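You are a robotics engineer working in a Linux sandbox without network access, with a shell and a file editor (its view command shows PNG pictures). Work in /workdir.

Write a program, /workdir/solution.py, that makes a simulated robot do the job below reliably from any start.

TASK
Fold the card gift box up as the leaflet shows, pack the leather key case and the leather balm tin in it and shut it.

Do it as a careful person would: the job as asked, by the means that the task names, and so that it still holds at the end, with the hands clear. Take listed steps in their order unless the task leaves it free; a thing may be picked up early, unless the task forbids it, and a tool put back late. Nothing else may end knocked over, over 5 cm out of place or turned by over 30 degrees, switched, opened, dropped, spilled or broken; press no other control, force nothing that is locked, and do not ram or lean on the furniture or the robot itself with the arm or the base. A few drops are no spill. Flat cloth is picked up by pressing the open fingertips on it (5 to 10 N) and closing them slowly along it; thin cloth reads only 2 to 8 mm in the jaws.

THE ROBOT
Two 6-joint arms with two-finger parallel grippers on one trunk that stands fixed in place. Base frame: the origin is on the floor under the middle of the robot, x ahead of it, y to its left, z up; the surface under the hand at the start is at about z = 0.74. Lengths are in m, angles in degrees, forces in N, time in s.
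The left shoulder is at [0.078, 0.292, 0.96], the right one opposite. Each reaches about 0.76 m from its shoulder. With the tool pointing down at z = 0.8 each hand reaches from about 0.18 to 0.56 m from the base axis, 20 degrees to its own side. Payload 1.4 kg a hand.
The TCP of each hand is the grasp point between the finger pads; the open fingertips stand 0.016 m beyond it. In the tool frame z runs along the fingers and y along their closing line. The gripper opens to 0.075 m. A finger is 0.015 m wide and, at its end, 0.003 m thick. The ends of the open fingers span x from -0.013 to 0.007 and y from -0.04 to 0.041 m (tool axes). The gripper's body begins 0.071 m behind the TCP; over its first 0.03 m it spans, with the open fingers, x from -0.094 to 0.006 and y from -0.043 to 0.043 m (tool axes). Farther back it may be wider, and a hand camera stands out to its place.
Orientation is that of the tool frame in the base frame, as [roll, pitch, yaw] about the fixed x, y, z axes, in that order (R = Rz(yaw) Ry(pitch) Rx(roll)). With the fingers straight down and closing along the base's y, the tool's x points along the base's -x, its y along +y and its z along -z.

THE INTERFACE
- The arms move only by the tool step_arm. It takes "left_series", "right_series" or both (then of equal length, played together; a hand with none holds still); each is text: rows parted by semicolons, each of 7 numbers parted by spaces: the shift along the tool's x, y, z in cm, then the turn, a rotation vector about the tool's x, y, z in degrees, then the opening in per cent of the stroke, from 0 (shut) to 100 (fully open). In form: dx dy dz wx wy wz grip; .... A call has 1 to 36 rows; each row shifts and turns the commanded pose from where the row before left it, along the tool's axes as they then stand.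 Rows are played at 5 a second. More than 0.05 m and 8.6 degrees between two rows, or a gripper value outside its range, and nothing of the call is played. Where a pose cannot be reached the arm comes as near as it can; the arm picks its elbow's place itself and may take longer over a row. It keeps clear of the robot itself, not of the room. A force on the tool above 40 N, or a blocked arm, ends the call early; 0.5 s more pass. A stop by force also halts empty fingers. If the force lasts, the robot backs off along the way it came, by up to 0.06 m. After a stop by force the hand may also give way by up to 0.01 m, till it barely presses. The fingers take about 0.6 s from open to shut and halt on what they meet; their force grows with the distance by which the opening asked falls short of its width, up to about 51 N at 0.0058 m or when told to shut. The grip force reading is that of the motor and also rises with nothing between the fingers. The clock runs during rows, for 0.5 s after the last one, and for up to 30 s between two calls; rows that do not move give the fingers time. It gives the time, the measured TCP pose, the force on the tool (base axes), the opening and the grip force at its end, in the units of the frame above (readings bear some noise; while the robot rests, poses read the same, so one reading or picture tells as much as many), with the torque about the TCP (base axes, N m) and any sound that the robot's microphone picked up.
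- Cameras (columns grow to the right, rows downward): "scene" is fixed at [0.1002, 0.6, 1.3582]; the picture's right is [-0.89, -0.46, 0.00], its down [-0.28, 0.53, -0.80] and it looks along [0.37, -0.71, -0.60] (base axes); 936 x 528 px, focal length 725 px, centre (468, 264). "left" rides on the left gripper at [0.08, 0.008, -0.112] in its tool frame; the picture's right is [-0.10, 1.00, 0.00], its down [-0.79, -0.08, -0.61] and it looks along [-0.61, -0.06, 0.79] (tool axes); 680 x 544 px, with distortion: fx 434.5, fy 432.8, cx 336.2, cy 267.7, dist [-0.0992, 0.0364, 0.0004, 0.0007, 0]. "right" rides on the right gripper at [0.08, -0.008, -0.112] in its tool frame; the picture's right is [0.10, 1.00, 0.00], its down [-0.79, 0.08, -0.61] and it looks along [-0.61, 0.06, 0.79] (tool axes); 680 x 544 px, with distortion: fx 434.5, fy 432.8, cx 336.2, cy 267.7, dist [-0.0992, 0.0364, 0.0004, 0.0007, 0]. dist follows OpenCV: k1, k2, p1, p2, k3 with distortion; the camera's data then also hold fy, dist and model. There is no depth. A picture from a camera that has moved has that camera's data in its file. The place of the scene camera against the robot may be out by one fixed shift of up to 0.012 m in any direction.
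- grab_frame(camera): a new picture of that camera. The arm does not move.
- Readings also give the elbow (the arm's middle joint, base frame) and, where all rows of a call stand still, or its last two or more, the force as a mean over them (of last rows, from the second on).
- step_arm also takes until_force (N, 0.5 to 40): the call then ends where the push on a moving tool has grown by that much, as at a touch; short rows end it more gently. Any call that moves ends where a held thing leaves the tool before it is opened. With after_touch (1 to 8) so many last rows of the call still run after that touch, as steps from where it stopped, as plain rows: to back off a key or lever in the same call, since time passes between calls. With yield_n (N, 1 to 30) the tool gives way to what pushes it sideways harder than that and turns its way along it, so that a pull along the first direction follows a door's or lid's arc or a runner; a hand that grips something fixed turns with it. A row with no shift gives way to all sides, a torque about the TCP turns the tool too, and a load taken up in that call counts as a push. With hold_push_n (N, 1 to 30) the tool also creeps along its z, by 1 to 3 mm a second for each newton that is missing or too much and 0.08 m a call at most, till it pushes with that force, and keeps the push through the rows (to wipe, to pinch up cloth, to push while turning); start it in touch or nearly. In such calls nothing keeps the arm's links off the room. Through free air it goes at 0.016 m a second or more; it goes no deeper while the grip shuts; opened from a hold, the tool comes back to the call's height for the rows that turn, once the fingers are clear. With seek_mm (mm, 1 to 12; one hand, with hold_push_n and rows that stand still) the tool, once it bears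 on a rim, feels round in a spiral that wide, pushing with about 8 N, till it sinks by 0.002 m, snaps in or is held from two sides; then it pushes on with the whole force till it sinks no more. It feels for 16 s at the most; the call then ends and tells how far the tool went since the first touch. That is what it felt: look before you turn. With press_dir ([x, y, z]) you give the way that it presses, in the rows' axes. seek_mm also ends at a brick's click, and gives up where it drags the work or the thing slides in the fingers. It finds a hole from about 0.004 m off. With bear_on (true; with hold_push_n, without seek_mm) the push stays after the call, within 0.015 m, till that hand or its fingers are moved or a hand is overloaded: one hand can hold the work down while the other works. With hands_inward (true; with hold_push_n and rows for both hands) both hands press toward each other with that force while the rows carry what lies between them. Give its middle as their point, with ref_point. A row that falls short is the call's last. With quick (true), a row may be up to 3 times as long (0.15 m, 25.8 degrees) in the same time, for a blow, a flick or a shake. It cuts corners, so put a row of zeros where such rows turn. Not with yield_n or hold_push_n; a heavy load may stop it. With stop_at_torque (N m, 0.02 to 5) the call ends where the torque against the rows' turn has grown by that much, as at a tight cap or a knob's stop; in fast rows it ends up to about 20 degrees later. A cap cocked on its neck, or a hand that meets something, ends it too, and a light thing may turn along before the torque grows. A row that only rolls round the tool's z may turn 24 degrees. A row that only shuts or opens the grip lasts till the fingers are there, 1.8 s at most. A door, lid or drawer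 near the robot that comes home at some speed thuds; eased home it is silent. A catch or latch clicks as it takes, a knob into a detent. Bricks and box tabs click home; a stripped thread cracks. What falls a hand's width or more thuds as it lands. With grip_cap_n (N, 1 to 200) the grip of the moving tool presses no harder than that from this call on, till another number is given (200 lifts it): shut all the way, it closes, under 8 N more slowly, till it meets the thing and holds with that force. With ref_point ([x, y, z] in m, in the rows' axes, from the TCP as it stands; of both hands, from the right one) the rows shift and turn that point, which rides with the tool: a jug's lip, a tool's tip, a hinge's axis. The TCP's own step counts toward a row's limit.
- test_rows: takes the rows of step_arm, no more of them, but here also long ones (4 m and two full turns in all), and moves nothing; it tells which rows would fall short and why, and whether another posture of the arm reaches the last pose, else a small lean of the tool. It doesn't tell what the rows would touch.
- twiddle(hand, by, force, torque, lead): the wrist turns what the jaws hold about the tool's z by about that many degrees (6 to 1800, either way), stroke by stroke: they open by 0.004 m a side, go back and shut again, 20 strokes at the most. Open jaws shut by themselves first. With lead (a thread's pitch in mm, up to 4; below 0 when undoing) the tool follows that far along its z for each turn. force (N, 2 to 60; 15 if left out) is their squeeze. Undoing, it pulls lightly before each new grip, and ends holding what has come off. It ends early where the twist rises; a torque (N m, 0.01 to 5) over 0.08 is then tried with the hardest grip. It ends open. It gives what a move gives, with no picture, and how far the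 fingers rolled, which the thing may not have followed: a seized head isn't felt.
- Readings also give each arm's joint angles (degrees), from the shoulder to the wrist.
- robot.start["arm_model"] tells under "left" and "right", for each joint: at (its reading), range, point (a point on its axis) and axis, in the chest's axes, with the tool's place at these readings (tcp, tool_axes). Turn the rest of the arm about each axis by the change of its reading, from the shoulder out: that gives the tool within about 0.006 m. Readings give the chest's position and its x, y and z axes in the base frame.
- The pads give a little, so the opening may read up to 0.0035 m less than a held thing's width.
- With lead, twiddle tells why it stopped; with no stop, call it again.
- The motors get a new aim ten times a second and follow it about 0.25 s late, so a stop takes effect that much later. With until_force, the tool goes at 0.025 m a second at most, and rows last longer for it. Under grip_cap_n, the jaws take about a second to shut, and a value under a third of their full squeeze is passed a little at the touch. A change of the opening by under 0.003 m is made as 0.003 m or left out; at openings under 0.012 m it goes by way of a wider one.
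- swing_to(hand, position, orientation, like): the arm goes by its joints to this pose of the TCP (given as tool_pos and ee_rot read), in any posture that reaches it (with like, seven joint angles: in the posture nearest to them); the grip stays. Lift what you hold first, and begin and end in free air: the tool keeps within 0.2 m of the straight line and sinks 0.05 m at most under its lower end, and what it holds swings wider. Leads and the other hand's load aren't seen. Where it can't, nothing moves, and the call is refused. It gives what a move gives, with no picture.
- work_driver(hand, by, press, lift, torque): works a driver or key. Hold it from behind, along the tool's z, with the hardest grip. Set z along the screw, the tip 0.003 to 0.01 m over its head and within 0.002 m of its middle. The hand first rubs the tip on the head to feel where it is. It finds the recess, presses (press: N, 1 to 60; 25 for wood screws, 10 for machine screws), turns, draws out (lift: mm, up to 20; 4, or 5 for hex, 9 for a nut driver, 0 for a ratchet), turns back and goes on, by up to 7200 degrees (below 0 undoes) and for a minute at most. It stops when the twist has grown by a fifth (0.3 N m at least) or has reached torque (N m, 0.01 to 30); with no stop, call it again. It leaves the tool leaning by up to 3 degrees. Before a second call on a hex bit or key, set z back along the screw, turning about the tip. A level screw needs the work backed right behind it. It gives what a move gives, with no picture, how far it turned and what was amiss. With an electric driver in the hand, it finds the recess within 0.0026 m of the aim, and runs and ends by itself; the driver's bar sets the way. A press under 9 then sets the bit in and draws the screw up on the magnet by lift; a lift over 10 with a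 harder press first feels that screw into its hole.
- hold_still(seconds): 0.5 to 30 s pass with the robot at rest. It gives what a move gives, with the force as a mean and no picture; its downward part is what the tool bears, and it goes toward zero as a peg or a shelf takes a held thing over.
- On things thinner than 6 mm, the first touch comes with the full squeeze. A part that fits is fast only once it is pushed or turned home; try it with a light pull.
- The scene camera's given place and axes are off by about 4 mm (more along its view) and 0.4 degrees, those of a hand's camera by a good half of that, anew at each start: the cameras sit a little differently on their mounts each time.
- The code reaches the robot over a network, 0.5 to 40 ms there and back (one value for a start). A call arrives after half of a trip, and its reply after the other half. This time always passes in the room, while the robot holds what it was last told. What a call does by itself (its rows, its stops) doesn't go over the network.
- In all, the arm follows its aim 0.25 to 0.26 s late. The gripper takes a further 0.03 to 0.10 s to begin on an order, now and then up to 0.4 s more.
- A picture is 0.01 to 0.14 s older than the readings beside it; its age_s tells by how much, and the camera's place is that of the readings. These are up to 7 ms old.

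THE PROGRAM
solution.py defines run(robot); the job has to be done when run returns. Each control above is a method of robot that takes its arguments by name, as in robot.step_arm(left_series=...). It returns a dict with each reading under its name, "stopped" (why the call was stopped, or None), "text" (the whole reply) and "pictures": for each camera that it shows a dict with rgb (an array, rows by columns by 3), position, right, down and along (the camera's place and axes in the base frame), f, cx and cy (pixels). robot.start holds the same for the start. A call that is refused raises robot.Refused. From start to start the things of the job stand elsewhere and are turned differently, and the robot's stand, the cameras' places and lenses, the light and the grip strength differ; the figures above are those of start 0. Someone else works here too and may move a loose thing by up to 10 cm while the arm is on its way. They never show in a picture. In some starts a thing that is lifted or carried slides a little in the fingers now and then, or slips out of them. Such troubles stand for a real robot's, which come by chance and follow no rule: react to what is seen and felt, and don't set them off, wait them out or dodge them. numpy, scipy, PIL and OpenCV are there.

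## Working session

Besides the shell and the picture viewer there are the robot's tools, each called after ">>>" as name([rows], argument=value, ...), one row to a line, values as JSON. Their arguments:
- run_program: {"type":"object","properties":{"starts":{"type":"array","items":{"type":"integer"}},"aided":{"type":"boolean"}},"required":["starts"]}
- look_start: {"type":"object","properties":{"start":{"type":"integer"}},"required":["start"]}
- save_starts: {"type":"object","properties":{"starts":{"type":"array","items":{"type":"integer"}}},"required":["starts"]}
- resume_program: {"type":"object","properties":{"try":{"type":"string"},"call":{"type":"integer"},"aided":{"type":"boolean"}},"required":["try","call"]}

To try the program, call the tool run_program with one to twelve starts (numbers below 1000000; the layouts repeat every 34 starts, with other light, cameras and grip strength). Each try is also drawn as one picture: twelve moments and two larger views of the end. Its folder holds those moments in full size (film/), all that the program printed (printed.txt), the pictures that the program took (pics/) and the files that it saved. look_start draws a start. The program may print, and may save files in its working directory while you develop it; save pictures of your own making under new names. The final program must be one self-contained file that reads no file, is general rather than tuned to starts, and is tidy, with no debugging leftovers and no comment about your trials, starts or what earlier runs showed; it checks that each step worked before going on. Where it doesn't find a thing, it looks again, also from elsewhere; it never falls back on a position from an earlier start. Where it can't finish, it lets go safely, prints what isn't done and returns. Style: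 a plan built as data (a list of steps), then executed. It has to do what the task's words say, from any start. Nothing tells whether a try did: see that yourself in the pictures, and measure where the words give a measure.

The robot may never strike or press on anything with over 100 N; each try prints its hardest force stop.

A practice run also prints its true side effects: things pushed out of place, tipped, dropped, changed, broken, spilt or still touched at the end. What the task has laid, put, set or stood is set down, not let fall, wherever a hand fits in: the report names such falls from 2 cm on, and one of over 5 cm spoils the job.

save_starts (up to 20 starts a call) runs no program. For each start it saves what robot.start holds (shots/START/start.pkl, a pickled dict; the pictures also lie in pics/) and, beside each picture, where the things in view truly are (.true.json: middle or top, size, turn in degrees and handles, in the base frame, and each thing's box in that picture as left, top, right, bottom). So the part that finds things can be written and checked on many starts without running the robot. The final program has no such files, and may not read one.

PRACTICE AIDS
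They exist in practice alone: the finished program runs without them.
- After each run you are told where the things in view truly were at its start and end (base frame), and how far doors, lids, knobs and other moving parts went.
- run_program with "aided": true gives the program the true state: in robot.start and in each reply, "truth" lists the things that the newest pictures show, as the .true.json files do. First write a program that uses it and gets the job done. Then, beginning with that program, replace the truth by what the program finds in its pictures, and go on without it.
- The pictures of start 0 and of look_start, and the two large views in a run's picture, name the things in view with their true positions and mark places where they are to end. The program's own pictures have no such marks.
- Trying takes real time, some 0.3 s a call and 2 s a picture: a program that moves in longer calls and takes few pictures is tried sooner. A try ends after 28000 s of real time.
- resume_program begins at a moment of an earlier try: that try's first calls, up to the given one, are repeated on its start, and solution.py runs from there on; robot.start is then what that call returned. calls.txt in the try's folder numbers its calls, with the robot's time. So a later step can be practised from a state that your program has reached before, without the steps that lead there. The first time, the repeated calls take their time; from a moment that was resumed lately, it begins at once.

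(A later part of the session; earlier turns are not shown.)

```bash
cd /workdir; cat src/a_geo.py src/b_*.py
```

```text
"""Folds the card gift box, packs the key case and the balm tin in it and shuts it.

Lengths are in mm, angles in degrees, forces in N. Poses are 4 x 4 matrices; the pose
of a hand is that of the point between its fingertips, with the tool's axes.
"""
import re
from collections import namedtuple

import cv2
import numpy as np
from numpy.linalg import inv, norm
from scipy.spatial import cKDTree

TABLE = 740.0
X, Y, Z = np.eye(3)


class Failure(Exception):
    """A step that could not be done."""


# ---------------------------------------------------------------- geometry

def sin(degrees):
    return np.sin(np.radians(degrees))


def cos(degrees):
    return np.cos(np.radians(degrees))


def bearing(x, y):
    return np.degrees(np.arctan2(y, x))


def wrap(degrees):
    return (degrees + 180) % 360 - 180


def ramp(values, low, high):
    return np.clip((values - low) / (high - low), 0, 1)


def unit(v):
    v = np.asarray(v, float)
    return v / (norm(v, axis=-1, keepdims=True) + 1e-12)


def pose(point, axes=None):
    T = np.eye(4)
    T[:3, 3] = point
    if axes is not None:
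        T[:3, :3] = axes
    return T


def shift(x=0.0, y=0.0, z=0.0):
    return pose((x, y, z))


def twist(v):
    """The pose for a shift and a rotation vector."""
    return pose(v[:3], cv2.Rodrigues(np.radians(np.asarray(v[3:6], float)))[0])


def untwist(T):
    R = T[:3, :3]
    axis = np.array([R[2, 1] - R[1, 2], R[0, 2] - R[2, 0], R[1, 0] - R[0, 1]])
    if np.trace(R) < -0.9:
        return np.r_[T[:3, 3], np.degrees(cv2.Rodrigues(R)[0].ravel())]
    return np.r_[T[:3, 3], unit(axis) * bearing(np.trace(R) - 1, norm(axis))]


def turn(axis, degrees, about=(0, 0, 0)):
    R = cv2.Rodrigues(np.radians(degrees) * np.asarray(axis, float))[0]
    return pose(about - R @ about, R)


def carry(T, points):
    return np.asarray(points, float) @ T[:3, :3].T + T[:3, 3]


def blend(A, B, share):
    step = untwist(inv(A) @ B)
    return A @ twist(step * share)


def apart(A, B):
    step = untwist(inv(A) @ B)
    return norm(step[:3]), norm(step[3:])


def on_table(x, y, yaw=0.0, height=0.0):
    return shift(x, y, TABLE + height) @ turn(Z, yaw)


def yaw_of(T):
    return bearing(T[0, 0], T[1, 0])


def hand_pose(tip, heading, dip=0.0, roll=0.0):
    """Fingers down at tip, the camera toward heading; dip lowers the camera, roll leans the hand to its own +y."""
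    return pose(tip) @ turn(Z, heading) @ turn(X, 180 + roll) @ turn(Y, -dip)


def block(xs, ys, zs):
    return np.array([(x, y, z) for x in xs for y in ys for z in zs], float)


# ---------------------------------------------------------------- the arms

SIGN = {'left': 1.0, 'right': -1.0}
UPPER_ARM, FOREARM, FOREARM_BEND, WRIST = 264.0, 252.2, 13.76, 73.9
TIP_BEYOND_TCP = 15.0
WRIST_IN_HAND = np.array([-43.9, 0.0, -166.4 - TIP_BEYOND_TCP])
LIMITS = np.array([[-148, 173], [-88, 118], [2, 175], [-88, 88], [2, 178], [-118, 118]], float)
STROKE = 75.0
SQUEEZE = 200           # the grip cap that sets no limit
LINK_MASSES = [(1, (0, 0, 132), 1.2), (2, (-50, 0, 120), 1.0), (3, (0, 0, 60), 0.45),
               (4, (0, 0, 20), 0.4), (5, (0, 0, 80), 0.6)]
STIFFNESS = np.array([80, 80, 80, 15, 10, 10.0])            # of the joints' servos, N m / rad
MOST_GIVE = 21.0                                            # the turn by which the hand may trail its command
LAG = np.array([0.25, 0.5, 0.35, 0.24, 0.26, 0.24])         # by which friction holds a joint back
SAG = np.array([0, 0.048, 0.025, 0.71, 0, 0])               # unread bend under gravity, degrees / N m
SLACK = np.array([-0.14, -0.02, -0.01, -0.025, -0.04, -0.04])
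FLAW_SPREAD = np.array([1, 1, 1, 4, 1, 4, .5, .5, .5, .25, .25, .25, 15, 15, 4])

Aim = namedtuple('Aim', 'pose gap push')


def shoulder(side):
    return np.array([60.0, 300.0 * SIGN[side], 960.0])


def link_poses(side, q):
    s = SIGN[side]
    steps = [pose(shoulder(side)) @ turn(Z, -s * q[0]),
             shift(20) @ turn(Y, q[1]),
             shift(z=UPPER_ARM) @ turn(Y, q[2]),
             shift(-FOREARM * sin(FOREARM_BEND), 0, FOREARM * cos(FOREARM_BEND)) @ turn(Y, q[3]),
             shift(z=WRIST) @ turn(X, -s * (q[4] - 90)),
             turn(Z, -s * q[5]),
             pose(-WRIST_IN_HAND)]
    links = steps[:1]
    for step in steps[1:]:
        links.append(links[-1] @ step)
    return links


def solve_joints(side, T):
    """The joint angles for a pose of the hand, and the reach that is left over."""
    s = SIGN[side]
    w = carry(T, WRIST_IN_HAND) - shoulder(side)
    azimuth = bearing(w[0], w[1])
    R = (turn(Z, -azimuth) @ T)[:3, :3]
    pitch = bearing(R[2, 2], R[0, 2]) % 360
    lean = np.degrees(np.arcsin(np.clip(-R[1, 2], -1, 1)))
    out, up = np.hypot(w[0], w[1]) - 20 - WRIST * sin(pitch), w[2] - WRIST * cos(pitch)
    span = np.hypot(out, up)
    bend = np.degrees(np.arccos(np.clip((span**2 - UPPER_ARM**2 - FOREARM**2) / (2 * UPPER_ARM * FOREARM), -1, 1)))
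    lift = bearing(up, out) - bearing(UPPER_ARM + FOREARM * cos(bend), FOREARM * sin(bend))
    elbow = bend + FOREARM_BEND
    q = np.array([-s * azimuth, lift, elbow, pitch - lift - elbow, 90 - s * lean, -s * bearing(R[1, 1], R[1, 0])])
    return q, UPPER_ARM + FOREARM - 4 - span


def sag(side, q):
    links = link_poses(side, q)
    torque = [sum(0.00981 * mass * (carry(links[k], middle) - links[j][:3, 3]) @ links[0][:3, 0]
                  for k, middle, mass in LINK_MASSES if k >= j) for j in range(6)]
    return SAG * torque


def lens_mount(side):
    s = SIGN[side]
    right, along = np.array([-0.0971 * s, 0.9953, 0.0011]), np.array([-0.6099, -0.0594 * s, 0.7902])
    u, _, v = np.linalg.svd(np.array([right, np.cross(along, right), along]).T)
    return pose([79.0, 7.9 * s, -112.2 - TIP_BEYOND_TCP], u @ v)


def read_pose(reply, side):
    roll, pitch, yaw = reply[side + '_ee_rot']
    return (pose(np.array(reply[side + '_tool_pos']) * 1000) @ turn(Z, yaw) @ turn(Y, pitch) @ turn(X, roll)
            @ shift(z=TIP_BEYOND_TCP))


class Arm:
    """One arm: what it reads, what it was told, and how it differs from its readings.

    flaws holds the offsets of the six joints, the fingertips, the camera's turn and the shoulder.
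    """

    def __init__(self, side, reply):
        self.side = side
        self.flaws, self.lens = np.zeros(15), np.zeros(3)
        self.q = solve_joints(side, read_pose(reply, side))[0]
        self.slack, self.trim = np.zeros(6), np.zeros(6)
        self.asked_gap = STROKE
        self.note(reply)
        self.told, self.adrift = self.read, False
        self.stay()

    def note(self, reply):
        self.joints = reply[self.side + '_joint angles']
        self.read = read_pose(reply, self.side)
        q = solve_joints(self.side, self.read)[0]
        self.slack = np.clip(self.slack + (q - self.q) / 0.3, -1, 1)
        self.q = q
        self.force = np.array(reply.get(self.side + '_mean force', reply[self.side + '_ft_force']))
        self.gap = reply[self.side + '_finger_gap'] * 1000
        self.squeeze = reply[self.side + '_grip_force']

    def stay(self):
        """Takes the place where the arm has stopped for its aim."""
        self.goal, self.lead = self.q, np.zeros(6)
        self.aim = Aim(self.pose_at(self.q), self.asked_gap, np.zeros(6))

    def pose_at(self, q, bend=None, flaws=None):
        flaws = self.flaws if flaws is None else flaws
        bend = sag(self.side, q) if bend is None else bend
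        return pose(flaws[12:]) @ link_poses(self.side, q + flaws[:6] + bend)[-1] @ pose(flaws[6:9] + 1.6 * X)

    @property
    def bend(self):
        return sag(self.side, self.q) + SLACK * self.slack

    @property
    def pose(self):
        return self.pose_at(self.q, self.bend)

    @property
    def lack(self):
        return apart(self.pose, self.aim.pose)[0]

    def mount(self, flaws=None):
        flaws = self.flaws if flaws is None else flaws
        return pose(self.lens) @ lens_mount(self.side) @ twist(np.r_[0, 0, 0, flaws[9:12]])

    def joints_for(self, T):
        """The readings at which the hand truly has this pose, and the margin to the arm's limits."""
        q, reach = solve_joints(self.side, pose(-self.flaws[12:]) @ T @ pose(-self.flaws[6:9] - 1.6 * X))
        q = q - self.flaws[:6] - sag(self.side, q)
        return q, min(reach, (q - LIMITS[:, 0]).min(), (LIMITS[:, 1] - q).min())

    def tell(self, aim):
        """The pose to command, so that the soft joints reach the aim and exert its push."""
        q = self.joints_for(aim.pose)[0]
        self.lead = np.clip(self.lead + (q - self.goal) / 0.1, -1, 1)
        self.trim = self.trim * np.exp(-np.abs(q - self.goal).max() / 25)
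        self.goal, self.aim, self.asked_gap = q, aim, aim.gap
        links, s = link_poses(self.side, q), SIGN[self.side]
        axes = [-s * links[0][:3, 2], links[1][:3, 1], links[2][:3, 1], links[3][:3, 1],
                -s * links[4][:3, 0], -s * links[5][:3, 2]]
        torque = np.array([axis @ (np.cross(links[6][:3, 3] - link[:3, 3], aim.push[:3]) + aim.push[3:])
                           for axis, link in zip(axes, links)]) / 1000
        give = np.degrees(torque / STIFFNESS)
        give *= MOST_GIVE / max(np.hypot(give[1:4].sum(), give[4]), MOST_GIVE)
        told = q + LAG * self.lead + self.trim + give
        self.told = link_poses(self.side, np.clip(told, LIMITS[:, 0] + 0.5, LIMITS[:, 1] - 0.5))[-1]
        return self.told


class Way:
    """The aims that one hand is to go through, one to a row, built leg by leg."""

    def __init__(self, arm):
        self.arm, self.aims, self.last = arm, [], arm.aim

    def add(self, T=None, gap=None, push=None):
        """push is a force in the base frame, with or without a torque (N mm) about the fingertips."""
        push = self.last.push if push is None else np.r_[push, 0, 0, 0][:6]
        self.last = Aim(self.last.pose if T is None else T, self.last.gap if gap is None else gap, push)
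        self.aims.append(self.last)
        return self

    def to(self, T=None, gap=None, push=None, step=30.0, swivel=7.0, rows=1):
        """Goes straight to a pose, while the push changes evenly."""
        start, T = self.last, self.last.pose if T is None else T
        push = start.push if push is None else np.r_[push, 0, 0, 0][:6]
        length, angle = apart(start.pose, T)
        rows = int(np.ceil(max(length / step, angle / swivel, rows)))
        for share in np.arange(1, rows + 1) / rows:
            self.add(blend(start.pose, T, share), gap, start.push + (push - start.push) * share)
        return self

    def by(self, offset, **how):
        return self.to(pose(offset) @ self.last.pose, **how)

    def swing(self, T, gap=None, step=38.0):
        """Goes to a pose by the joints."""
        start, end = self.arm.joints_for(self.last.pose)[0], self.arm.joints_for(T)[0]
        length, angle = apart(self.last.pose, T)
        rows = int(np.ceil(max(np.abs(end - start).max() / 7, length / step, angle / 7.5, 1)))
        for share in np.arange(1, rows) / rows:
            self.add(self.arm.pose_at(start + (end - start) * share), gap, (0, 0, 0))
        return self.add(T, gap, (0, 0, 0))

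    def wait(self, rows, gap=None):
        return self.to(gap=gap, rows=rows)


class Rig:
    """The robot with its two arms."""

    def __init__(self, robot):
        self.robot = robot
        self.arms = {side: Arm(side, robot.start) for side in SIGN}
        self.left, self.right = self.arms['left'], self.arms['right']
        self.heard = ''

    def note(self, reply):
        self.heard += reply['text']
        for arm in self.arms.values():
            arm.note(reply)

    def play(self, *ways, carrying=False, **options):
        """Plays the ways together. Unless they are carrying, it goes on where the fingers lose touch with the card."""
        ways = {way.arm.side: way for way in ways}
        at = {side: arm.told for side, arm in self.arms.items()}
        stops = []
        for i in range(max(len(way.aims) for way in ways.values())):
            for way in ways.values():
                if i < len(way.aims):
                    way.arm.tell(way.aims[i])
            stops.append({side: (arm.told, arm.asked_gap) for side, arm in self.arms.items()})
        moving = list(ways)
        for _ in range(8):
            stopped, done = self.send(at, stops, moving, options)
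            for arm in self.arms.values():
                arm.adrift |= bool(stopped)
            if carrying or 'held thing' not in (stopped or ''):
                break
            at, moving = {side: arm.read for side, arm in self.arms.items()}, list(SIGN)
            stops = [stops[done]] * 2 + stops[done:]
        if stopped:
            for arm in self.arms.values():
                arm.told = arm.read
                arm.stay()
            raise Failure('the robot stopped early (%s)' % stopped)

    def send(self, at, stops, sides, options):
        """Sends the rows from one commanded pose through the stops. Returns why and at which stop it ended early."""
        rows, owners = {side: [] for side in sides}, []
        for i, stop in enumerate(stops):
            legs = {side: [T @ shift(z=-TIP_BEYOND_TCP) for T in (at[side], stop[side][0])] for side in sides}
            parts = int(np.ceil(max(max(length / 47, angle / 8.3, 1e-9)
                                    for length, angle in (apart(*leg) for leg in legs.values()))))
            for side, leg in legs.items():
                poses = [blend(*leg, k / parts) for k in range(parts + 1)]
                for A, B in zip(poses, poses[1:]):
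                    row = np.r_[untwist(inv(A) @ B) * [.1, .1, .1, 1, 1, 1], np.clip(stop[side][1] / STROKE * 100, 0, 100)]
                    rows[side].append(' '.join('%.4f' % v for v in row))
            owners += [i] * parts
            at = {side: stop[side][0] for side in sides}
        cuts = np.linspace(0, len(owners), int(np.ceil(len(owners) / 36)) + 1).astype(int)
        for first, last in zip(cuts, cuts[1:]):
            reply = self.robot.step_arm(**{side + '_series': '; '.join(rows[side][first:last]) for side in sides}, **options)
            self.note(reply)
            stopped = reply['stopped'] or ('out of reach' if 'out of reach' in reply['text'] else None)
            if stopped:
                row = re.search(r'row (\d+)', stopped)
                return stopped, owners[min(first + int(row[1]), last) - 1 if row else last - 1]
        return None, len(stops)

    def settle(self, *arms, within=1.0):
        """In free air: takes up what the hands still lack of their aims."""
        for _ in range(3):
            off = [arm for arm in arms if arm.lack > within]
            if not off:
                break
            for arm in off:
                if arm.lack > 18:
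                    raise Failure('something is in the way of the %s hand' % arm.side)
                lack = arm.goal - arm.q
                back = (lack * arm.lead < 0) & (np.abs(lack) > 0.08)
                arm.lead = np.where(back, np.sign(lack), arm.lead)
                arm.trim = arm.trim + np.clip(lack, -1.5, 1.5) * np.where(back, 0.5, 0.9)
            self.play(*[Way(arm).wait(2) for arm in off])

    def realign(self, arm):
        """In free air: sets the commanded pose anew, which since a stop is known only roughly."""
        if arm.adrift:
            T = arm.told @ shift(z=-TIP_BEYOND_TCP)
            orientation = [bearing(T[2, 2], T[2, 1]), bearing(np.hypot(T[0, 0], T[1, 0]), -T[2, 0]), yaw_of(T)]
            self.note(self.robot.swing_to(hand=arm.side, position=(T[:3, 3] / 1000).tolist(),
                                          orientation=[float(angle) for angle in orientation], like=list(arm.joints)))
            arm.adrift = False

    def rest(self, seconds):
        self.note(self.robot.hold_still(seconds=seconds))

    def picture(self, camera):
        return self.robot.grab_frame(camera=camera)['pictures'][camera]
```

```bash
cd /workdir; cat src/c_box.py src/d_see.py
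```

```text
# ---------------------------------------------------------------- the box

# The box's frame lies in the middle of the base's card, with y toward the lid.
# A panel hangs on its parent by a hinge; out is the way from the hinge over the flat panel.
Panel = namedtuple('Panel', 'parent hinge out outline')
CARD = 3.0
MIDDLES = {'base': 0.0, 'back': 190.0}          # the y of the middle of the box's footing, by the panel that it rests on


def both_halves(half):
    return half + [(-x, y) for x, y in half[::-1]]


PANELS = {
    'base': Panel(None, None, None, both_halves([(86.5, -66.5), (86.5, 66.5)])),
    'front': Panel('base', (0, -66.5), (0, -1), both_halves([(88, -117.5), (88, -66.5)])),
    'top': Panel('front', (0, -117.5), (0, -1), both_halves([(84.3, -124.5), (84.3, -121), (88, -121), (88, -117.5)])),
    'inner': Panel('top', (0, -124.5), (0, -1), both_halves(
        [(30.5, -175.8), (32, -178.7), (64.5, -178.7), (66, -175.8), (81.2, -175.8), (84.1, -124.5)])),
    'back': Panel('base', (0, 66.5), (0, 1), both_halves([(87, 66.5), (87, 118)])),
    'lid': Panel('back', (0, 118), (0, 1), both_halves([(83, 118), (83, 240.5)])),
    'flap': Panel('lid', (0, 240.5), (0, 1), both_halves([(77.5, 240.5), (65.5, 283.5)])),
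}
for _mark, _s in (('+', 1), ('-', -1)):
    for _name, _parent, _hinge, _out, _outline in (
            ('side', 'base', (86.5, 0), (1, 0), [(86.5, -65.5), (138, -65.5), (138, 64), (86.5, 64)]),
            ('front ear', 'side' + _mark, (113, -63.5), (0, -1),
             [(90.4, -125.3), (126, -125.3), (136.2, -106), (136.2, -63.5), (90.4, -63.5)]),
            ('back ear', 'side' + _mark, (113, 63.5), (0, 1),
             [(90.5, 63.5), (136.2, 63.5), (136.2, 102), (126, 121), (90.5, 121)]),
            ('wing', 'lid', (82.5, 195), (1, 0),
             [(82.5, 124), (88, 124.8), (94.2, 127.2), (100.3, 132.1), (107.5, 140.1), (116.5, 153.7),
              (125.4, 170), (125.4, 218), (82.5, 233)])):
        PANELS[_name + _mark] = Panel(_parent, (_hinge[0] * _s, _hinge[1]), (_out[0] * _s, _out[1]),
                                      [(x * _s, y) for x, y in _outline][::_s])
OUTLINES = {name: np.c_[panel.outline, np.zeros(len(panel.outline))] for name, panel in PANELS.items()}


class Box:
    """Where the box lies, how far each of its creases is bent, and which panel rests on the table."""

    def __init__(self, place, angles=None, resting='base'):
        self.place, self.resting = place, resting
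        self.angles = dict.fromkeys(list(PANELS)[1:], 0.0) | (angles or {})

    def at(self, place, resting=None):
        return Box(place, self.angles, resting or self.resting)

    def bent(self, angles):
        return Box(self.place, self.angles | angles, self.resting)

    def panels(self):
        poses = {'base': np.eye(4)}
        for name, angle in self.angles.items():
            parent, hinge, out, _ = PANELS[name]
            poses[name] = poses[parent] @ turn((out[1], -out[0], 0), angle, np.array([*hinge, 0.0]))
        ground = self.place @ inv(poses[self.resting])
        return {name: ground @ T for name, T in poses.items()}

    def outlines(self):
        return [carry(T, OUTLINES[name]) for name, T in self.panels().items()]

    def corners(self):
        return np.vstack(self.outlines())

    @property
    def middle(self):
        return carry(self.place, (0, MIDDLES[self.resting], 0))

    @property
    def top(self):
        return self.corners()[:, 2].max() - TABLE

    @property
    def tilt(self):
        return self.angles['back'] if self.resting == 'back' else 0.0

    def crease(self, name):
        """A frame on the crease, fixed to the parent: x along it, y out over the flat panel, z up from it."""
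        parent, hinge, out, _ = PANELS[name]
        return self.panels()[parent] @ shift(*hinge) @ turn(Z, bearing(*out) - 90)


def box_at(x, y, yaw):
    return on_table(x, y, yaw, CARD / 2)


# ---------------------------------------------------------------- seeing

FINGER = np.array([(x, y, z) for x0, x1, thick, z in ((-5, 5, 2.3, 0), (-9, 6, 2.6, -3), (-30, 6, 6.3, -27),
                                                      (-75, 6, 22, -70), (-94, 6, 22, -86))
                   for x in (x0, x1) for y in (0, thick)], float)
FINGER_EDGES = [((5.7, 2.3, -2.7), (6.2, 6.35, -27.2), 14), ((4.7, 0.6, -0.2), (4.7, 2.0, -0.2), 8),
                ((2.7, 0, -0.2), (-4.3, 0, -0.2), 6), ((-9.2, 0, -3.2), (-24.1, 0, -22.2), 14)]
FAR_SEARCH = (50, 40, 30, 20, 12, 8, 5, 3, 3)         # how far to look for an edge, round by round, in pixels
SLOTS = [[(x0, -64), (x0, -59.4), (x1, -59.4), (x1, -64)] for x0, x1 in ((29.5, 66), (-66, -29.5))]


def hand_parts(side, gap):
    """Convex parts that make up a hand: the fingers, the body, the wrist, the camera's arm and the camera."""
    finger, y = FINGER + (0, gap / 2, 0), 8 * SIGN[side]
    return [finger, finger * (1, -1, 1), block((-94, 6), (-43, 43), (-116, -86)),
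            block((-75, -13), (-31, 31), (-215, -116)), block((0, 85), (y - 9, y + 9), (-143, -127)),
            block((68, 100), (y - 15, y + 15), (-149, -115))]


def arm_parts(side, hand, gap):
    """Convex parts that make up an arm, in the base frame."""
    links = link_poses(side, solve_joints(side, hand)[0])
    return [carry(hand, part) for part in hand_parts(side, gap)] + [
        carry(links[1], block((-45, 45), (-45, 45), (-40, 300))), carry(links[2], block((-95, -5), (-40, 40), (0, 270))),
        carry(links[3], block((-45, 45), (-40, 40), (-30, 110)))]


def filled(part):
    """A convex part's corners and points between them."""
    first, second = np.triu_indices(len(part), 1)
    return np.vstack([part] + [part[first] + share * (part[second] - part[first]) for share in (.25, .5, .75)])


class View:
    """A picture, the pose of its camera, and a mask of what the robot hides in it.

    redness counts from the tint of the table's wood; pale is 1 where something less red shows, such as card.
    """

    def __init__(self, picture, camera=None):
        self.rgb = picture['rgb']
        self.focal = np.array([picture['f'], picture.get('fy', picture['f'])])
        self.centre = np.array([picture['cx'], picture['cy']]) - 0.5
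        self.distortion = np.array(picture.get('dist', np.zeros(5)), float)
        if camera is None:
            u, _, v = np.linalg.svd(np.array([picture[axis] for axis in ('right', 'down', 'along')], float).T)
            camera = pose(np.array(picture['position']) * 1000, u @ v)
        self.camera = camera
        self.hidden = np.zeros(self.rgb.shape[:2], np.uint8)
        red, self.light, _ = cv2.split(cv2.GaussianBlur(self.rgb.astype(np.float32), (0, 0), 0.8))
        tint = cv2.GaussianBlur(np.log((red + 3) / (self.light + 3)), (0, 0), 0.8)
        counts, tints = np.histogram(tint[self.light > 22], 31, (0.24, 0.55))
        self.redness = tint - tints[np.convolve(counts, (1, 2, 3, 2, 1), 'same').argmax()] - 0.005
        self.pale = ramp(-self.redness, 0.08, 0.2)

    def project(self, points, camera=None):
        seen = carry(inv(self.camera if camera is None else camera), points)
        flat = seen[..., :2] / np.maximum(seen[..., 2:], 1.0)
        r2 = np.minimum((flat**2).sum(-1, keepdims=True), 2.0)
        k1, k2 = self.distortion[:2]
        return flat * (1 + k1 * r2 + k2 * r2**2) * self.focal + self.centre

    def rays(self, pixels):
        bent = flat = (np.asarray(pixels, float) - self.centre) / self.focal
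        k1, k2 = self.distortion[:2]
        for _ in range(6):
            r2 = np.minimum((flat**2).sum(-1, keepdims=True), 2.0)
            flat = bent / (1 + k1 * r2 + k2 * r2**2)
        return unit(np.concatenate([flat, np.ones_like(flat[..., :1])], -1) @ self.camera[:3, :3].T)

    def at(self, image, points):
        """What a layer of the picture holds where these points show; NaN where they don't."""
        pixels = self.project(points)
        shown = (sample(self.hidden, pixels, 1) == 0) & (carry(inv(self.camera), points)[..., 2] > 40)
        return np.where(shown, sample(image, pixels), np.nan)

    def hide(self, parts, margin):
        mask = np.zeros_like(self.hidden)
        for part in parts:
            points = filled(part)
            ahead = points[carry(inv(self.camera), points)[:, 2] > 15]
            if len(ahead) > 2:
                cv2.fillConvexPoly(mask, cv2.convexHull(self.project(ahead).clip(-5000, 5000).astype(np.int32)), 1)
        self.hidden |= cv2.dilate(mask, np.ones((2 * margin + 1,) * 2, np.uint8))


def sample(image, pixels, outside=None):
    pixels = pixels.astype(np.float32)
    if outside is None:
        return cv2.remap(image, pixels[..., 0], pixels[..., 1], cv2.INTER_LINEAR, borderMode=cv2.BORDER_REPLICATE)
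    return cv2.remap(image, pixels[..., 0], pixels[..., 1], cv2.INTER_NEAREST, borderValue=outside)


def nearest_edges(image, hidden, pixels, normals, reach, falling, least):
    """Looks along each normal for an edge; where falling is set, only for one from bright to dark."""
    steps = np.arange(-reach - 2, reach + 3)
    line = pixels[:, None] + steps[None, :, None] * normals[:, None]
    values, masked = sample(image, line), sample(hidden, line, 1)[:, 1:-1] > 0
    slope = values[:, :-2] - values[:, 2:]
    slope = np.where(falling[:, None], slope, np.abs(slope))
    peak = (slope[:, 1:-1] >= slope[:, :-2]) & (slope[:, 1:-1] > slope[:, 2:]) & ~masked[:, 1:-1]
    score = np.where(peak, np.minimum(slope[:, 1:-1], 2.5 * least[:, None]) * (1 - 0.5 * np.abs(steps[2:-2]) / reach), 0)
    row, best = np.arange(len(pixels)), score.argmax(1) + 1
    a, b, c = slope[row, best - 1], slope[row, best], slope[row, best + 1]
    offset = steps[1:-1][best] + 0.5 * (a - c) / np.minimum(a - 2 * b + c, -1e-6)
    return offset, (score.max(1) > 0) & (b > least) & ~masked[:, reach + 1]


def outline_points(outline, spacing=4.0):
    """Points along a polygon that runs counterclockwise, and their outward normals."""
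    corners, points, normals = np.array(outline, float), [], []
    for a, b in zip(corners, np.roll(corners, -1, 0)):
        length, along = norm(b - a), unit(b - a)
        if length >= 4:
            for run in np.linspace(1.5, length - 1.5, max(2, int(length / spacing))):
                points.append([*(a + along * run), 0])
                normals.append([along[1], -along[0], 0])
    return np.array(points), np.array(normals)


def rim_points():
    rims = [(name, panel.outline) for name, panel in PANELS.items()] + [('base', slot) for slot in SLOTS]
    found = [outline_points(outline) for _, outline in rims]
    owner = np.concatenate([[list(PANELS).index(name)] * len(points) for (name, _), (points, _) in zip(rims, found)])
    in_slot = np.arange(len(owner)) >= sum(len(points) for points, _ in found[:len(PANELS)])
    return np.vstack([points for points, _ in found]), np.vstack([normals for _, normals in found]), owner, in_slot


RIM, RIM_NORMAL, RIM_OWNER, IN_SLOT = rim_points()
HULLS = [outline_points(cv2.convexHull(np.float32(panel.outline))[:, 0], 1000) for panel in PANELS.values()]


def ranges_to_card(box, origin, rays):
    """How far each ray goes to each panel."""
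    ranges = []
    for T, (points, normals) in zip(box.panels().values(), HULLS):
        start, ways = carry(inv(T), origin), rays @ T[:3, :3]
        nearest = np.full(len(rays), np.inf)
        for face in (-CARD / 2, CARD / 2):
            far = (face - start[2]) / np.where(np.abs(ways[:, 2]) < 1e-6, 1e-6, ways[:, 2])
            inside = ((start + far[:, None] * ways) @ normals.T < (points * normals).sum(1)).all(1) & (far > 0)
            nearest = np.where(inside, np.minimum(nearest, far), nearest)
        ranges.append(nearest)
    return np.array(ranges)


Edges = namedtuple('Edges', 'owner local pixels normals bare')


def place_points(box, owner, local):
    T = np.array(list(box.panels().values()))[owner]
    return np.einsum('nij,nj->ni', T[:, :3, :3], local) + T[:, :3, 3]


def visible_edges(view, box, camera, clear=2.0):
    """The box's outlines as a camera would see them; bare marks those with no card behind them."""
    eye = camera[:3, 3]
    eyes = np.array([carry(inv(T), eye) for T in box.panels().values()])[RIM_OWNER] - RIM
    rim_shows = ((eyes * RIM_NORMAL).sum(1) > 0) & ~IN_SLOT
    level = np.sign(eyes[:, 2:]) * np.where(rim_shows, -1, 1)[:, None] * Z
    local = RIM + level * CARD / 2
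    along = np.cross(Z, RIM_NORMAL)
    across = unit(np.cross(eyes, along))
    across *= np.sign((across * (RIM_NORMAL + level * ~IN_SLOT[:, None])).sum(1, keepdims=True))
    points = place_points(box, RIM_OWNER, local)
    distance = norm(points - eye, axis=1)
    beside = place_points(box, RIM_OWNER, local + across * (clear * distance / view.focal[0])[:, None])
    ranges = ranges_to_card(box, eye, unit(beside - eye))
    ranges[RIM_OWNER, np.arange(len(RIM))] = np.inf
    behind = ranges.min(0) - distance
    pixels = view.project(points, camera)
    tangents = view.project(place_points(box, RIM_OWNER, local + along), camera) - pixels
    normals = unit(tangents[:, ::-1] * (1, -1))
    normals *= np.sign((normals * (view.project(beside, camera) - pixels)).sum(1, keepdims=True))
    shown = (behind > 14) & (sample(view.hidden, pixels[None], 1)[0] == 0) & (carry(inv(camera), points)[:, 2] > 40)
    return Edges(RIM_OWNER[shown], local[shown], pixels[shown], normals[shown], np.isinf(behind[shown]))


Fit = namedtuple('Fit', 'box camera share scatter')


def fit_box(view, box, place_spread, camera_spread, angle_spreads, reaches):
    """Moves the box, its creases and the camera, each within its spread, till the box's edges meet the picture's.

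    share tells how many of the edges that should show were met; scatter is the covariance of
    the box's place (3), the camera's (6) and the creases.
    """
    names = list(angle_spreads)
    spread = np.array([place_spread[0]] * 2 + [place_spread[1]] + [camera_spread[0]] * 3 + [camera_spread[1]] * 3
                      + list(angle_spreads.values()), float)

    def state(x):
        place = box.place @ shift(x[0], x[1]) @ turn(Z, x[2])
        return (box.at(place).bent({name: box.angles[name] + by for name, by in zip(names, x[9:])}),
                view.camera @ twist(x[3:9]))

    x, image = np.zeros(len(spread)), view.light / max(np.percentile(view.light, 85), 20)
    for reach in reaches:
        now, camera = state(x)
        edges = visible_edges(view, now, camera, 2.0 if reach < 6 else 8.0)
        if len(edges.owner) < 30:
            return Fit(box, view.camera, 0.0, np.diag(spread**2))
        offset, found = nearest_edges(image, view.hidden, edges.pixels, edges.normals, reach, edges.bare,
                                      np.where(edges.bare, 0.1, 0.04))
        slopes = []
        for step in np.eye(len(x)) * 0.01:
            moved, eye = state(x + step)
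            pixels = view.project(place_points(moved, edges.owner, edges.local), eye)
            slopes.append(((pixels - edges.pixels) * edges.normals).sum(1) / 0.01)
        slopes, change = np.array(slopes).T, np.zeros(len(x))
        trust = found * np.where(edges.bare, 1.0, 0.25) / (0.4 * reach)**2
        for tight in (0.6, 0.6, 0.3, 0.2, 0.2, 0.2):
            weight = trust / (1 + ((offset - slopes @ change) / (reach * tight))**2)
            normal = slopes.T @ (slopes * weight[:, None]) + np.diag(spread**-2)
            change = np.linalg.solve(normal, slopes.T @ (weight * offset) - x / spread**2)
        x = x + change
    met = found & (np.abs(offset - slopes @ change) < 1.5)
    return Fit(*state(x), met[edges.bare].sum() / max(edges.bare.sum(), 60), inv(normal))


def lens_offset(views, side, gap):
    """How far the camera sits off its given place, from where the fingers show in all its views."""
    points, along = [], []
    for mirror in ((1, 1, 1), (1, -1, 1)):
        for a, b, count in FINGER_EDGES:
            points += list((np.linspace(a, b, count) + (0, gap / 2, 0)) * mirror)
            along += [unit(np.subtract(b, a)) * mirror] * count
    points, along = np.array(points), np.array(along)
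    middles = np.outer(np.sign(points[:, 1]), (0, gap / 2 + 1, 0)) - 15 * Z
    view, red = views[0], np.percentile([view.rgb[..., 0] for view in views], 85, axis=0)
    image = -0.7 * np.log(cv2.GaussianBlur(red.astype(np.float32), (0, 0), 0.8) + 25)
    moved, everywhere = np.zeros(3), np.ones(len(points), bool)
    for reach in (28, 16, 8, 4, 3):
        camera = pose(moved) @ lens_mount(side)
        pixels = view.project(points, camera)
        normals = unit((view.project(points + 0.1 * along, camera) - pixels)[:, ::-1] * (1, -1))
        normals *= np.sign((normals * (pixels - view.project(middles, camera))).sum(1, keepdims=True))
        offset, found = nearest_edges(image, np.zeros_like(view.hidden), pixels, normals, reach, everywhere,
                                      0.12 * everywhere)
        if found.sum() < 20:
            return np.zeros(3)
        slopes = np.array([((view.project(points - 0.01 * step, camera) - pixels) * normals).sum(1) / 0.01
                           for step in np.eye(3)]).T
        change = np.zeros(3)
        for tight in (0.6, 0.6, 0.2, 0.2, 0.2, 0.2):
            weight = found / (1 + ((offset - slopes @ change) / (reach * tight))**2)
            change = np.linalg.solve(slopes.T @ (slopes * weight[:, None]) + np.eye(3) * (reach / 50)**2,
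                                     slopes.T @ (weight * offset))
        moved = moved + change
    return moved
```

```bash
cd /workdir; cat src/f_job.py src/g_meet.py
```

```text
# ---------------------------------------------------------------- the workplace

PLATE = (np.array([-100, -470, 780]), np.array([130, 470, 880]))      # under the robot's shoulders
PLACE_SPREAD = np.array([15, 15, 3.0])
SIGHT = unit((-0.4, 0, 0.92))           # in the tool's axes, the middle of what the fingers leave free of a picture
OVERVIEWS = [((300, 330, 1000), 190, 8), ((300, 150, 1000), 180, 5), ((390, 130, 990), 100, 10)]
MISFIT = 0.1                            # a box that fits a picture worse than this is not the one it shows
STANDING = ('side+', 'side-', 'back', 'wing+', 'wing-', 'flap')         # panels that nothing holds where they were folded to

Stance = namedtuple('Stance', 'arm q bend')
Sight = namedtuple('Sight', 'stance camera whiten')


def sights_of(views, blank):
    """Where the cameras were against the flat blank, and how surely, in the views that show it well."""
    model_doubt = np.diag([0.5] * 3 + [0.1] * 3)**2
    fits = [(view, fit_box(view, blank, (0.01, 0.01), (15, 5), {}, FAR_SEARCH)) for view in views]
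    return [Sight(view.stance, inv(blank.place) @ fit.camera, inv(np.linalg.cholesky(fit.scatter[3:9, 3:9] + model_doubt)))
            for view, fit in fits if fit.share > 0.85]


def fit_flaws(arms, sights, place):
    """Finds the arms' flaws. Returns the blank's place and how badly the sights agree."""
    def placed(x):
        return place @ shift(x[-3], x[-2]) @ turn(Z, x[-1])

    def misses(x):
        parts = []
        for (arm, q, bend), camera, whiten in sights:
            flaws = x[15 * arms.index(arm):][:15]
            parts.append(whiten @ untwist(inv(placed(x) @ camera) @ arm.pose_at(q, bend, flaws) @ arm.mount(flaws)))
        return np.r_[np.ravel(parts), x / np.r_[np.tile(FLAW_SPREAD, len(arms)), PLACE_SPREAD]]

    x = np.zeros(15 * len(arms) + 3)
    miss = misses(x)
    slopes = np.array([(misses(step) - miss) / 1e-3 for step in np.eye(len(x)) * 1e-3]).T
    for round_ in range(6):
        weight = np.ones(len(miss)) if round_ < 2 else 1 / np.sqrt(1 + (miss / 2.5)**2)
        x = x - np.linalg.lstsq(slopes * weight[:, None], miss * weight, rcond=None)[0]
        miss = misses(x)
    for i, arm in enumerate(arms):
        arm.flaws = x[15 * i:][:15]
        arm.aim = arm.aim._replace(pose=arm.pose_at(arm.goal))
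    return placed(x), np.sqrt(np.mean(miss[:-len(x)]**2))


def between_arms(left, right):
    """How much room is left between the arms, with the hands at these poses."""
    clouds = []
    for side, T in (('left', left), ('right', right)):
        parts = arm_parts(side, T, 20)
        clouds.append([np.vstack(parts[:2]), np.vstack([filled(part) for part in parts[2:6]]),
                       np.vstack([filled(part) for part in parts[6:]])])
    needed = ((20, 28, 40), (28, 40, 45), (40, 45, 45))
    return min(cKDTree(ours).query(theirs)[0].min() - needed[i][k]
               for i, ours in enumerate(clouds[0]) for k, theirs in enumerate(clouds[1]))


def looking(side, point, height, *how):
    """The hand, so high over the table, whose camera has the point well in view."""
    T = hand_pose((0, 0, TABLE + height), *how)
    eye, sight = (T @ lens_mount(side))[:3, 3], T[:3, :3] @ SIGHT
    return shift(*(point - eye - sight * (point[2] - eye[2]) / sight[2])[:2]) @ T


def homeward(arm, point):
    return bearing(*(shoulder(arm.side) - point)[:2])


class Bench:
    """The robot at its table, with what it knows of the things on it."""

    def __init__(self, robot):
        self.rig = Rig(robot)
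        self.left, self.right = self.rig.left, self.rig.right
        self.box, self.table, self.things = None, None, {}
        self.attempt = 0

    def other(self, arm):
        return self.right if arm is self.left else self.left

    def room(self, arm, T, gap=STROKE):
        """How much room, in mm or degrees, a pose leaves to the arm's limits, the robot, the table and the leaflet."""
        q, margin = arm.joints_for(T)
        if margin < 0:
            return margin
        parts = arm_parts(arm.side, T, gap)
        points = np.vstack([filled(part) for part in parts[2:6]] + parts[:2] + parts[7:])
        read = carry(link_poses(arm.side, q)[-1] @ inv(T), points)
        plate = norm(np.maximum(np.maximum(PLATE[0] - read, read - PLATE[1]), 0), axis=1).min() - 34
        off = read - shoulder(arm.side)
        plate = min(plate, np.hypot(norm(off[:, :2], axis=1), np.maximum(off[:, 2] - 40, 0) * 1.5).min() - 85)
        leaflet = to_leaflet(self.table, points).min() - 10 if self.table else np.inf
        return min(2 * margin, plate, leaflet, np.vstack(parts[2:])[:, 2].min() - TABLE - 6)

    def roomiest(self, arm, options, poses_for, beside=(), enough=12.0):
        """The first option whose poses leave enough room, else the one that leaves the most; and that room.

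        beside lists poses that the other hand takes meanwhile.
        """
        best, most = None, -np.inf
        for option in options:
            least = np.inf
            for T in poses_for(option):
                least = min(least, self.room(arm, T))
                for U in beside:
                    if least > most:
                        least = min(least, between_arms(*((T, U) if arm is self.left else (U, T))))
                if least <= most:
                    break
            if least > most:
                best, most = option, least
            if most >= enough:
                break
        return best, most

    def choose(self, arm, options, poses_for, beside=(), enough=12.0):
        option, room = self.roomiest(arm, options, poses_for, beside, enough)
        if room < 0:
            raise Failure('the %s hand cannot reach there' % arm.side)
        return option

    def over(self, arm, T, height):
        """The pose lifted to a height above the table, and drawn in or out as far as the reach asks."""
        rise = max(TABLE + height - T[2, 3], 0)
        inward = unit((shoulder(arm.side) - T[:3, 3]) * (1, 1, 0))
        poses = [pose(rise * (Z + share * inward)) @ T for share in (0, 0.15, -0.15, 0.3, -0.3, 0.5)]
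        return max(poses, key=lambda U: min(self.room(arm, U), 10))

    def travel(self, arm, T, gap=None):
        """A way that rises, swings over what stands on the table and comes down on T."""
        way, height = Way(arm), max(100, self.box.top + 35) if self.box else 230
        way.to(self.over(arm, way.last.pose, height), push=0 * Z)
        return way.swing(self.over(arm, T, height), gap).to(T)

    def park(self, *arms):
        homes = {arm: hand_pose((230, 450 * SIGN[arm.side], 950), 180 + 40 * SIGN[arm.side]) for arm in arms}
        ways = [self.travel(arm, T) for arm, T in homes.items() if apart(arm.aim.pose, T)[0] > 30]
        if ways:
            self.rig.play(*ways)
        for arm in arms:
            self.rig.realign(arm)

    def hover(self, arm, point, heading=None, height=135.0):
        """Parks the other hand and brings this one's camera over a point, turned as near to heading as it reaches."""
        heading = homeward(arm, point) if heading is None else heading
        height = max(height, self.box.top + 30)
        options = [(heading + by, dip) for by in (0, 25, -25, 50, -50, 90, -90, 135, -135, 180) for dip in (0, 12, 24, 36)]
        how = self.choose(arm, options, lambda how: [looking(arm.side, point, height, *how)])
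        self.park(self.other(arm))
        self.rig.play(self.travel(arm, looking(arm.side, point, height, *how), STROKE).wait(2), grip_cap_n=SQUEEZE)
        self.rig.realign(arm)

    def view(self, arm):
        view = View(self.rig.picture(arm.side), arm.pose @ arm.mount())
        view.stance = Stance(arm, arm.q, arm.bend)
        own = hand_parts(arm.side, arm.gap)[:3] + [block((9,), (-62, 62), (-105, -80))]
        view.hide([carry(arm.pose, part) for part in own], 12)
        other = self.other(arm)
        view.hide(arm_parts(other.side, other.pose, other.gap), 15)
        return view

    def overview(self):
        """Pictures of the whole table from both hands, from other places at each attempt."""
        arms, views = (self.left, self.right), []
        aside = np.array([(0, 0, 0), (50, 0, -10), (-25, 40, 0), (70, 60, -15)])[self.attempt % 4]
        for tip, heading, dip in OVERVIEWS:
            self.rig.play(*[self.travel(arm, hand_pose((tip + aside) * (1, SIGN[arm.side], 1), heading * SIGN[arm.side], dip),
                                        0).wait(2) for arm in arms])
            views += [self.view(arm) for arm in arms]
        return views

    def survey_poses(self, arm, count=8):
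        """Poses as unlike as can be from which the hand's camera sees the blank."""
        rng, middle, found = np.random.default_rng(1 + self.attempt), carry(self.box.place, (0, 30, 0)), []
        for _ in range(1500):
            how = homeward(arm, middle) + rng.uniform(-110, 110), rng.uniform(-30, 35), rng.uniform(-35, 35)
            if hand_pose((0, 0, 0), *how)[2, :3] @ SIGHT < -0.55:
                T = looking(arm.side, middle + np.r_[rng.uniform(-60, 60, 2), 0], rng.uniform(85, 140), *how)
                if self.room(arm, T) > 25:
                    found.append(T)
            if len(found) == 50:
                break
        if len(found) < count:
            raise Failure('the %s hand cannot look at the blank' % arm.side)
        joints = np.array([arm.joints_for(T)[0] for T in found])
        scaled, picks = joints / joints.std(0), [int(joints[:, 5].argmin())]
        while len(picks) < count:
            picks.append(int(norm(scaled[:, None] - scaled[picks], axis=2).min(1).argmax()))
        return [found[i] for i in sorted(picks, key=lambda i: joints[i, 5])]

    def calibrate(self, sights, overview):
        """Learns from the sights where the hands truly are, and then where the blank, the table and the leaflet lie."""
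        if len(sights) < 2:
            raise Failure('the blank does not show well')
        place, miss = fit_flaws([self.left, self.right], sights, self.box.place)
        for view in overview:
            arm, q, bend = view.stance
            view.camera = arm.pose_at(q, bend) @ arm.mount()
        self.box = Box(place)
        self.table = find_table(overview, self.box)
        if self.table is None:
            raise Failure('the leaflet does not show')
        return miss

    def survey(self):
        """Finds everything on the table, and calibrates the arms by looking at the flat blank from many sides."""
        self.box = None
        overview = self.overview()
        self.box = find_blank(overview)
        if self.box is None:
            raise Failure('the blank does not show')
        sights = sights_of(overview, self.box)
        self.calibrate(sights, overview)
        for arm in (self.right, self.left):
            self.park(self.other(arm))
            views = []
            for T in self.survey_poses(arm):
                self.rig.play((Way(arm).swing(T) if views else self.travel(arm, T, STROKE)).wait(2))
                views.append(self.view(arm))
            more = sights_of(views, self.box)
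            if len(more) < 5:
                raise Failure('the blank does not show well')
            sights += more
            arm.lens = lens_offset(views, arm.side, arm.gap)
        if self.calibrate(sights, overview) > 2.5:
            raise Failure('the views of the blank disagree')
        for name in THINGS:
            score, place = max((find_thing(view, name, self.table) for view in overview), key=lambda match: match[0])
            if score > 0.28:
                self.things[name] = place

    def find(self, name, height=0.0):
        """Looks for a thing from near by: where it was last seen, then all over the table."""
        points = [self.things.pop(name)[:3, 3]] if name in self.things else []
        points += [np.array([self.table.near + x, y, TABLE]) for y in (300, 130, 400, -40) for x in (110, 260)]
        for _ in range(len(points) + 3):
            point = points.pop(0)
            self.hover(self.left, point)
            score, place = find_thing(self.view(self.left), name, self.table, height)
            if score > 0.4 and norm((place[:3, 3] - point)[:2]) < 70:
                self.things[name] = place
                return place
            if score > 0.33 and norm((place[:3, 3] - point)[:2]) > 30:
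                points.insert(0, place[:3, 3])
            else:
                points.append(point)
        raise Failure('the %s does not show' % name)

    def look(self, arm, boxes, spread, creases):
        """Searches a hand's picture about each of the boxes. Takes the best find if it fits, and tells whether."""
        view = self.view(arm)
        silhouette = Silhouette(view, self.table, self.things)
        seen = max((track_box(view, silhouette, box, spread, creases) for box in boxes), key=silhouette.score)
        if silhouette.misfit(seen) > MISFIT / 4:
            more = {name: 12.0 for name in STANDING if seen.angles[name] > 20} | creases
            other = track_box(view, silhouette, seen, (15, 5), more)
            if silhouette.misfit(other) < silhouette.misfit(seen) / 3:
                seen, creases = other, more
        if silhouette.misfit(seen) > MISFIT or silhouette.score(seen) < 500:
            return False
        news = {name: seen.angles[name] - self.box.angles[name] for name in creases}
        self.box = seen.bent({name: self.box.angles[name] + by * ramp(abs(by), 0, 16) for name, by in news.items()})
        return True

    def inspect(self, arm, creases=(), heading=None, doubt=12.0):
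        """Measures where the box lies and how far the named creases are bent."""
        panels = self.box.panels()
        point = np.mean([carry(panels[name], OUTLINES[name].mean(0)) for name in (self.box.resting, *creases)], 0)
        self.hover(arm, point, heading, 155)
        if not self.look(arm, [self.box], (10, 3), dict.fromkeys(creases, doubt)):
            self.relocate(creases, arm)
            self.hover(arm, carry(self.box.panels()[self.box.resting] @ inv(panels[self.box.resting]), point), heading, 155)
            self.look(arm, [self.box], (10, 3), dict.fromkeys(creases, doubt))

    def relocate(self, creases, first):
        """Looks for the box from high up and from several sides, in case it was moved or has tipped."""
        middle = self.box.corners().mean(0)
        restings = ('base', 'back') if 20 < self.box.angles['back'] < 70 else ('base',)
        for reach in (0, 100, -100):
            for arm in (first, self.other(first)):
                self.hover(arm, middle + reach * SIGN[arm.side] * Y, height=220)
                if self.look(arm, [self.box.at(self.box.place, resting) for resting in restings], (35, 10),
                             dict.fromkeys(creases, 30.0)):
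                    return
        raise Failure('the box does not show as it should')


# ---------------------------------------------------------------- how a hand meets the card

KEPT = 0.595            # a crease keeps this share of the angle at which it is held
BACK_RESTS = 42.0       # the back wall keeps less, under the weight of the lid
LID_HINGE = np.array([0, 66.5, 51.5])
SIDES = ('side+', 'side-')


def length_of(name):
    """How far a panel stands out from its crease."""
    return ((np.array(PANELS[name].outline) - PANELS[name].hinge) @ PANELS[name].out).max()


def steps(start, end, step):
    return np.linspace(start, end, int(abs(end - start) / step) + 2)[1:]


def ways_across(dips, alongs=(0,)):
    """Ways to set the fingers across a crease: the hand's heading and dip, and the place along the crease."""
    return [(heading, dip, along) for dip in dips for along in alongs for heading in (0, 180)]


def at_crease(frame, how, roll, out, up):
    """The hand with its fingers across a crease, rolled about it; up counts from the card's top."""
    heading, dip, along = how
    return (frame @ shift(along, out, up + CARD / 2 + 5 * sin(abs(dip))) @ turn(X, roll)
            @ hand_pose((0, 0, 0), heading, dip))


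def by_faces(frame, how, angle, grip=25.0):
    """The hand that holds a panel by its faces, with the fingertips at grip from the crease."""
    heading, dip, along = how
    return frame @ turn(X, angle - 90) @ hand_pose((along, 0, grip), heading, dip)


def by_wall(box, name, how):
    """The hand that holds a side or the double front wall from above."""
    if name == 'front':
        return by_faces(box.crease(name) @ shift(y=-3.5), how, 90, 16)
    return by_faces(box.crease(name), how, box.angles[name], 30)


def bending(frame, how, angle, grip, length):
    """Pose and gap of the hand that bends a panel over; far over, the fingers part and the upper one presses on."""
    lean = min(angle - 90, 50)
    gap = CARD + (length - grip + 5) * sin(angle - 90 - lean)
    T = frame @ turn(X, angle) @ shift(how[2], grip, -CARD / 2) @ turn(X, lean - angle) @ shift(y=-gap / 2)
    return T @ hand_pose((0, 0, 0), *how[:2]), gap if angle > 140 else 0.0


def folding(box, name, how, peak):
    """The outermost poses of a hand that folds a flat panel up."""
    frame, length = box.crease(name), length_of(name)
    return [at_crease(frame, how, -2.3, length - 26, 25), bending(frame, how, peak + 3, 25, length)[0],
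            at_crease(frame, how, 40, 15, 18), by_faces(frame, how, 87, length + 15)]


def by_top_edge(box, name, how, angle, lift=0.0):
    """The hand that holds an upright ear from above."""
    heading, dip = how[:2]
    frame = box.crease(name)
    up = np.sign(frame[2, 0])
    return frame @ turn(X, angle) @ shift(up * (4 + lift), 40) @ turn(Y, 90 * up) @ hand_pose((0, 0, 0), 90 + heading, dip)


def standing(box, spot, heading, dip, lift=0.0):
    """The hand with its fingertips standing on a spot of the flat card."""
    return hand_pose(carry(box.place, (*spot, CARD / 2 + lift + 5 * sin(abs(dip)))), heading, dip)


def rolling(box, how, front, over, off=0.0):
    """Pose, gap and push of the hand whose upper finger raises the front wall and rolls its upper part over.

    The lower finger then backs the front wall from outside.
    """
    frame = box.crease('front')
    panel = box.bent({'front': front, 'top': over / 2, 'inner': over / 2}).panels()['inner']
    touch = (0, -np.interp(over, (20, 90, 115, 150), (160, 156, 159, 171)),
             -CARD / 2 - off - 18 * sin(max(50 - front - over, 0)))
    _, out, up = carry(inv(frame) @ panel, touch)
    lean = np.interp(front + over, (20, 90, 150, 180, 210, 240), (50, 40, 38, 26, 14, 0))
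    out, up = out + np.interp(over, (60, 120), (3, 0)), max(up - CARD / 2, -1)
    if over > 60:
        gap = np.clip((54 * cos(front) + np.interp(over, (60, 80, 105), (20, 16, 2)) - out) / cos(lean), 0, 62)
    else:
        gap = np.interp(up, (20, 70), (0, 60))
    T = at_crease(frame, how, -lean, out + gap / 2 * cos(lean), up - gap / 2 * sin(lean))
    push = panel[:3, 2] * np.interp(over, (15, 40), (2, 6))
    push = push * (1, 1, 0) * np.interp(over, (70, 100), (1, 0)) + Z * min(push[2], np.interp(over, (90, 120), (9, -2)))
    return T, gap, push


def behind_wall(box, how, off=0.0):
    """The hand whose shut fingers push the back wall from outside, just under the lid."""
    wall = box.panels()['back']
    lean = np.interp(90 - np.degrees(np.arcsin(np.clip(wall[2, 2], -1, 1))), (50, 90), (62, 35))
    return (pose(carry(wall, (how[2], 104, -CARD / 2 - 2.5 - off))) @ turn(Z, yaw_of(box.place)) @ turn(X, -lean)
            @ hand_pose((0, 0, 0), *how[:2]))


def on_lid(box, how, swung, off=0.0):
    """The hand whose shut fingers push the lid from behind, when it has swung so far from flat."""
    lid = box.bent({'back': min(swung, 90), 'lid': max(swung - 90, 0)}).panels()['lid']
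    _, out, up = carry(inv(box.crease('back')) @ lid, (0, 192, -CARD - off))
    return at_crease(box.crease('back'), how, -np.interp(swung, (50, 90, 150, 180), (58, 45, 32, 28)), out, up - CARD / 2)


def at_front(box, how, y, z, lean):
    """The hand that leans out over the front wall, its shut fingertips at y and z of the box."""
    return at_crease(box.crease('front'), how, -lean, PANELS['front'].hinge[1] - y, z - CARD / 2)


def around(place, how, lift=0.0):
    """The hand with its fingers around a thing: how gives its turn against the thing, its dip and its roll."""
    askew, dip, roll = how
    return hand_pose(place[:3, 3] + (5 + 5 * sin(abs(dip)) + 35 * sin(abs(roll)) + lift) * Z, yaw_of(place) + askew, dip, roll)


def lies_between(start, goal):
    """The ways in which the box lies as it slides, turns and tips from one lie to another."""
    middle = (0, 50, 0)
    spin, tilt = wrap(yaw_of(goal.place) - yaw_of(start.place)), goal.tilt - start.tilt
    run = carry(goal.place, middle) - carry(start.place, middle)
    lies = []
    for share in steps(0, 1, 1 / max(norm(run) / 18, abs(spin) / 5, abs(tilt) / 5, 2)):
        place = pose(run * share) @ turn(Z, spin * share, carry(start.place, middle)) @ start.place
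        lies.append(start.at(place @ turn(X, -start.tilt - tilt * share, np.array([0, 66.5, -CARD / 2])), 'base'))
    return lies[:-1] + [goal]


def lies_near(box, goal, slack):
    run, spin = apart(box.place @ shift(y=50), goal.place @ shift(y=50))
    return run < slack and spin < slack / 3 and box.resting == goal.resting
```

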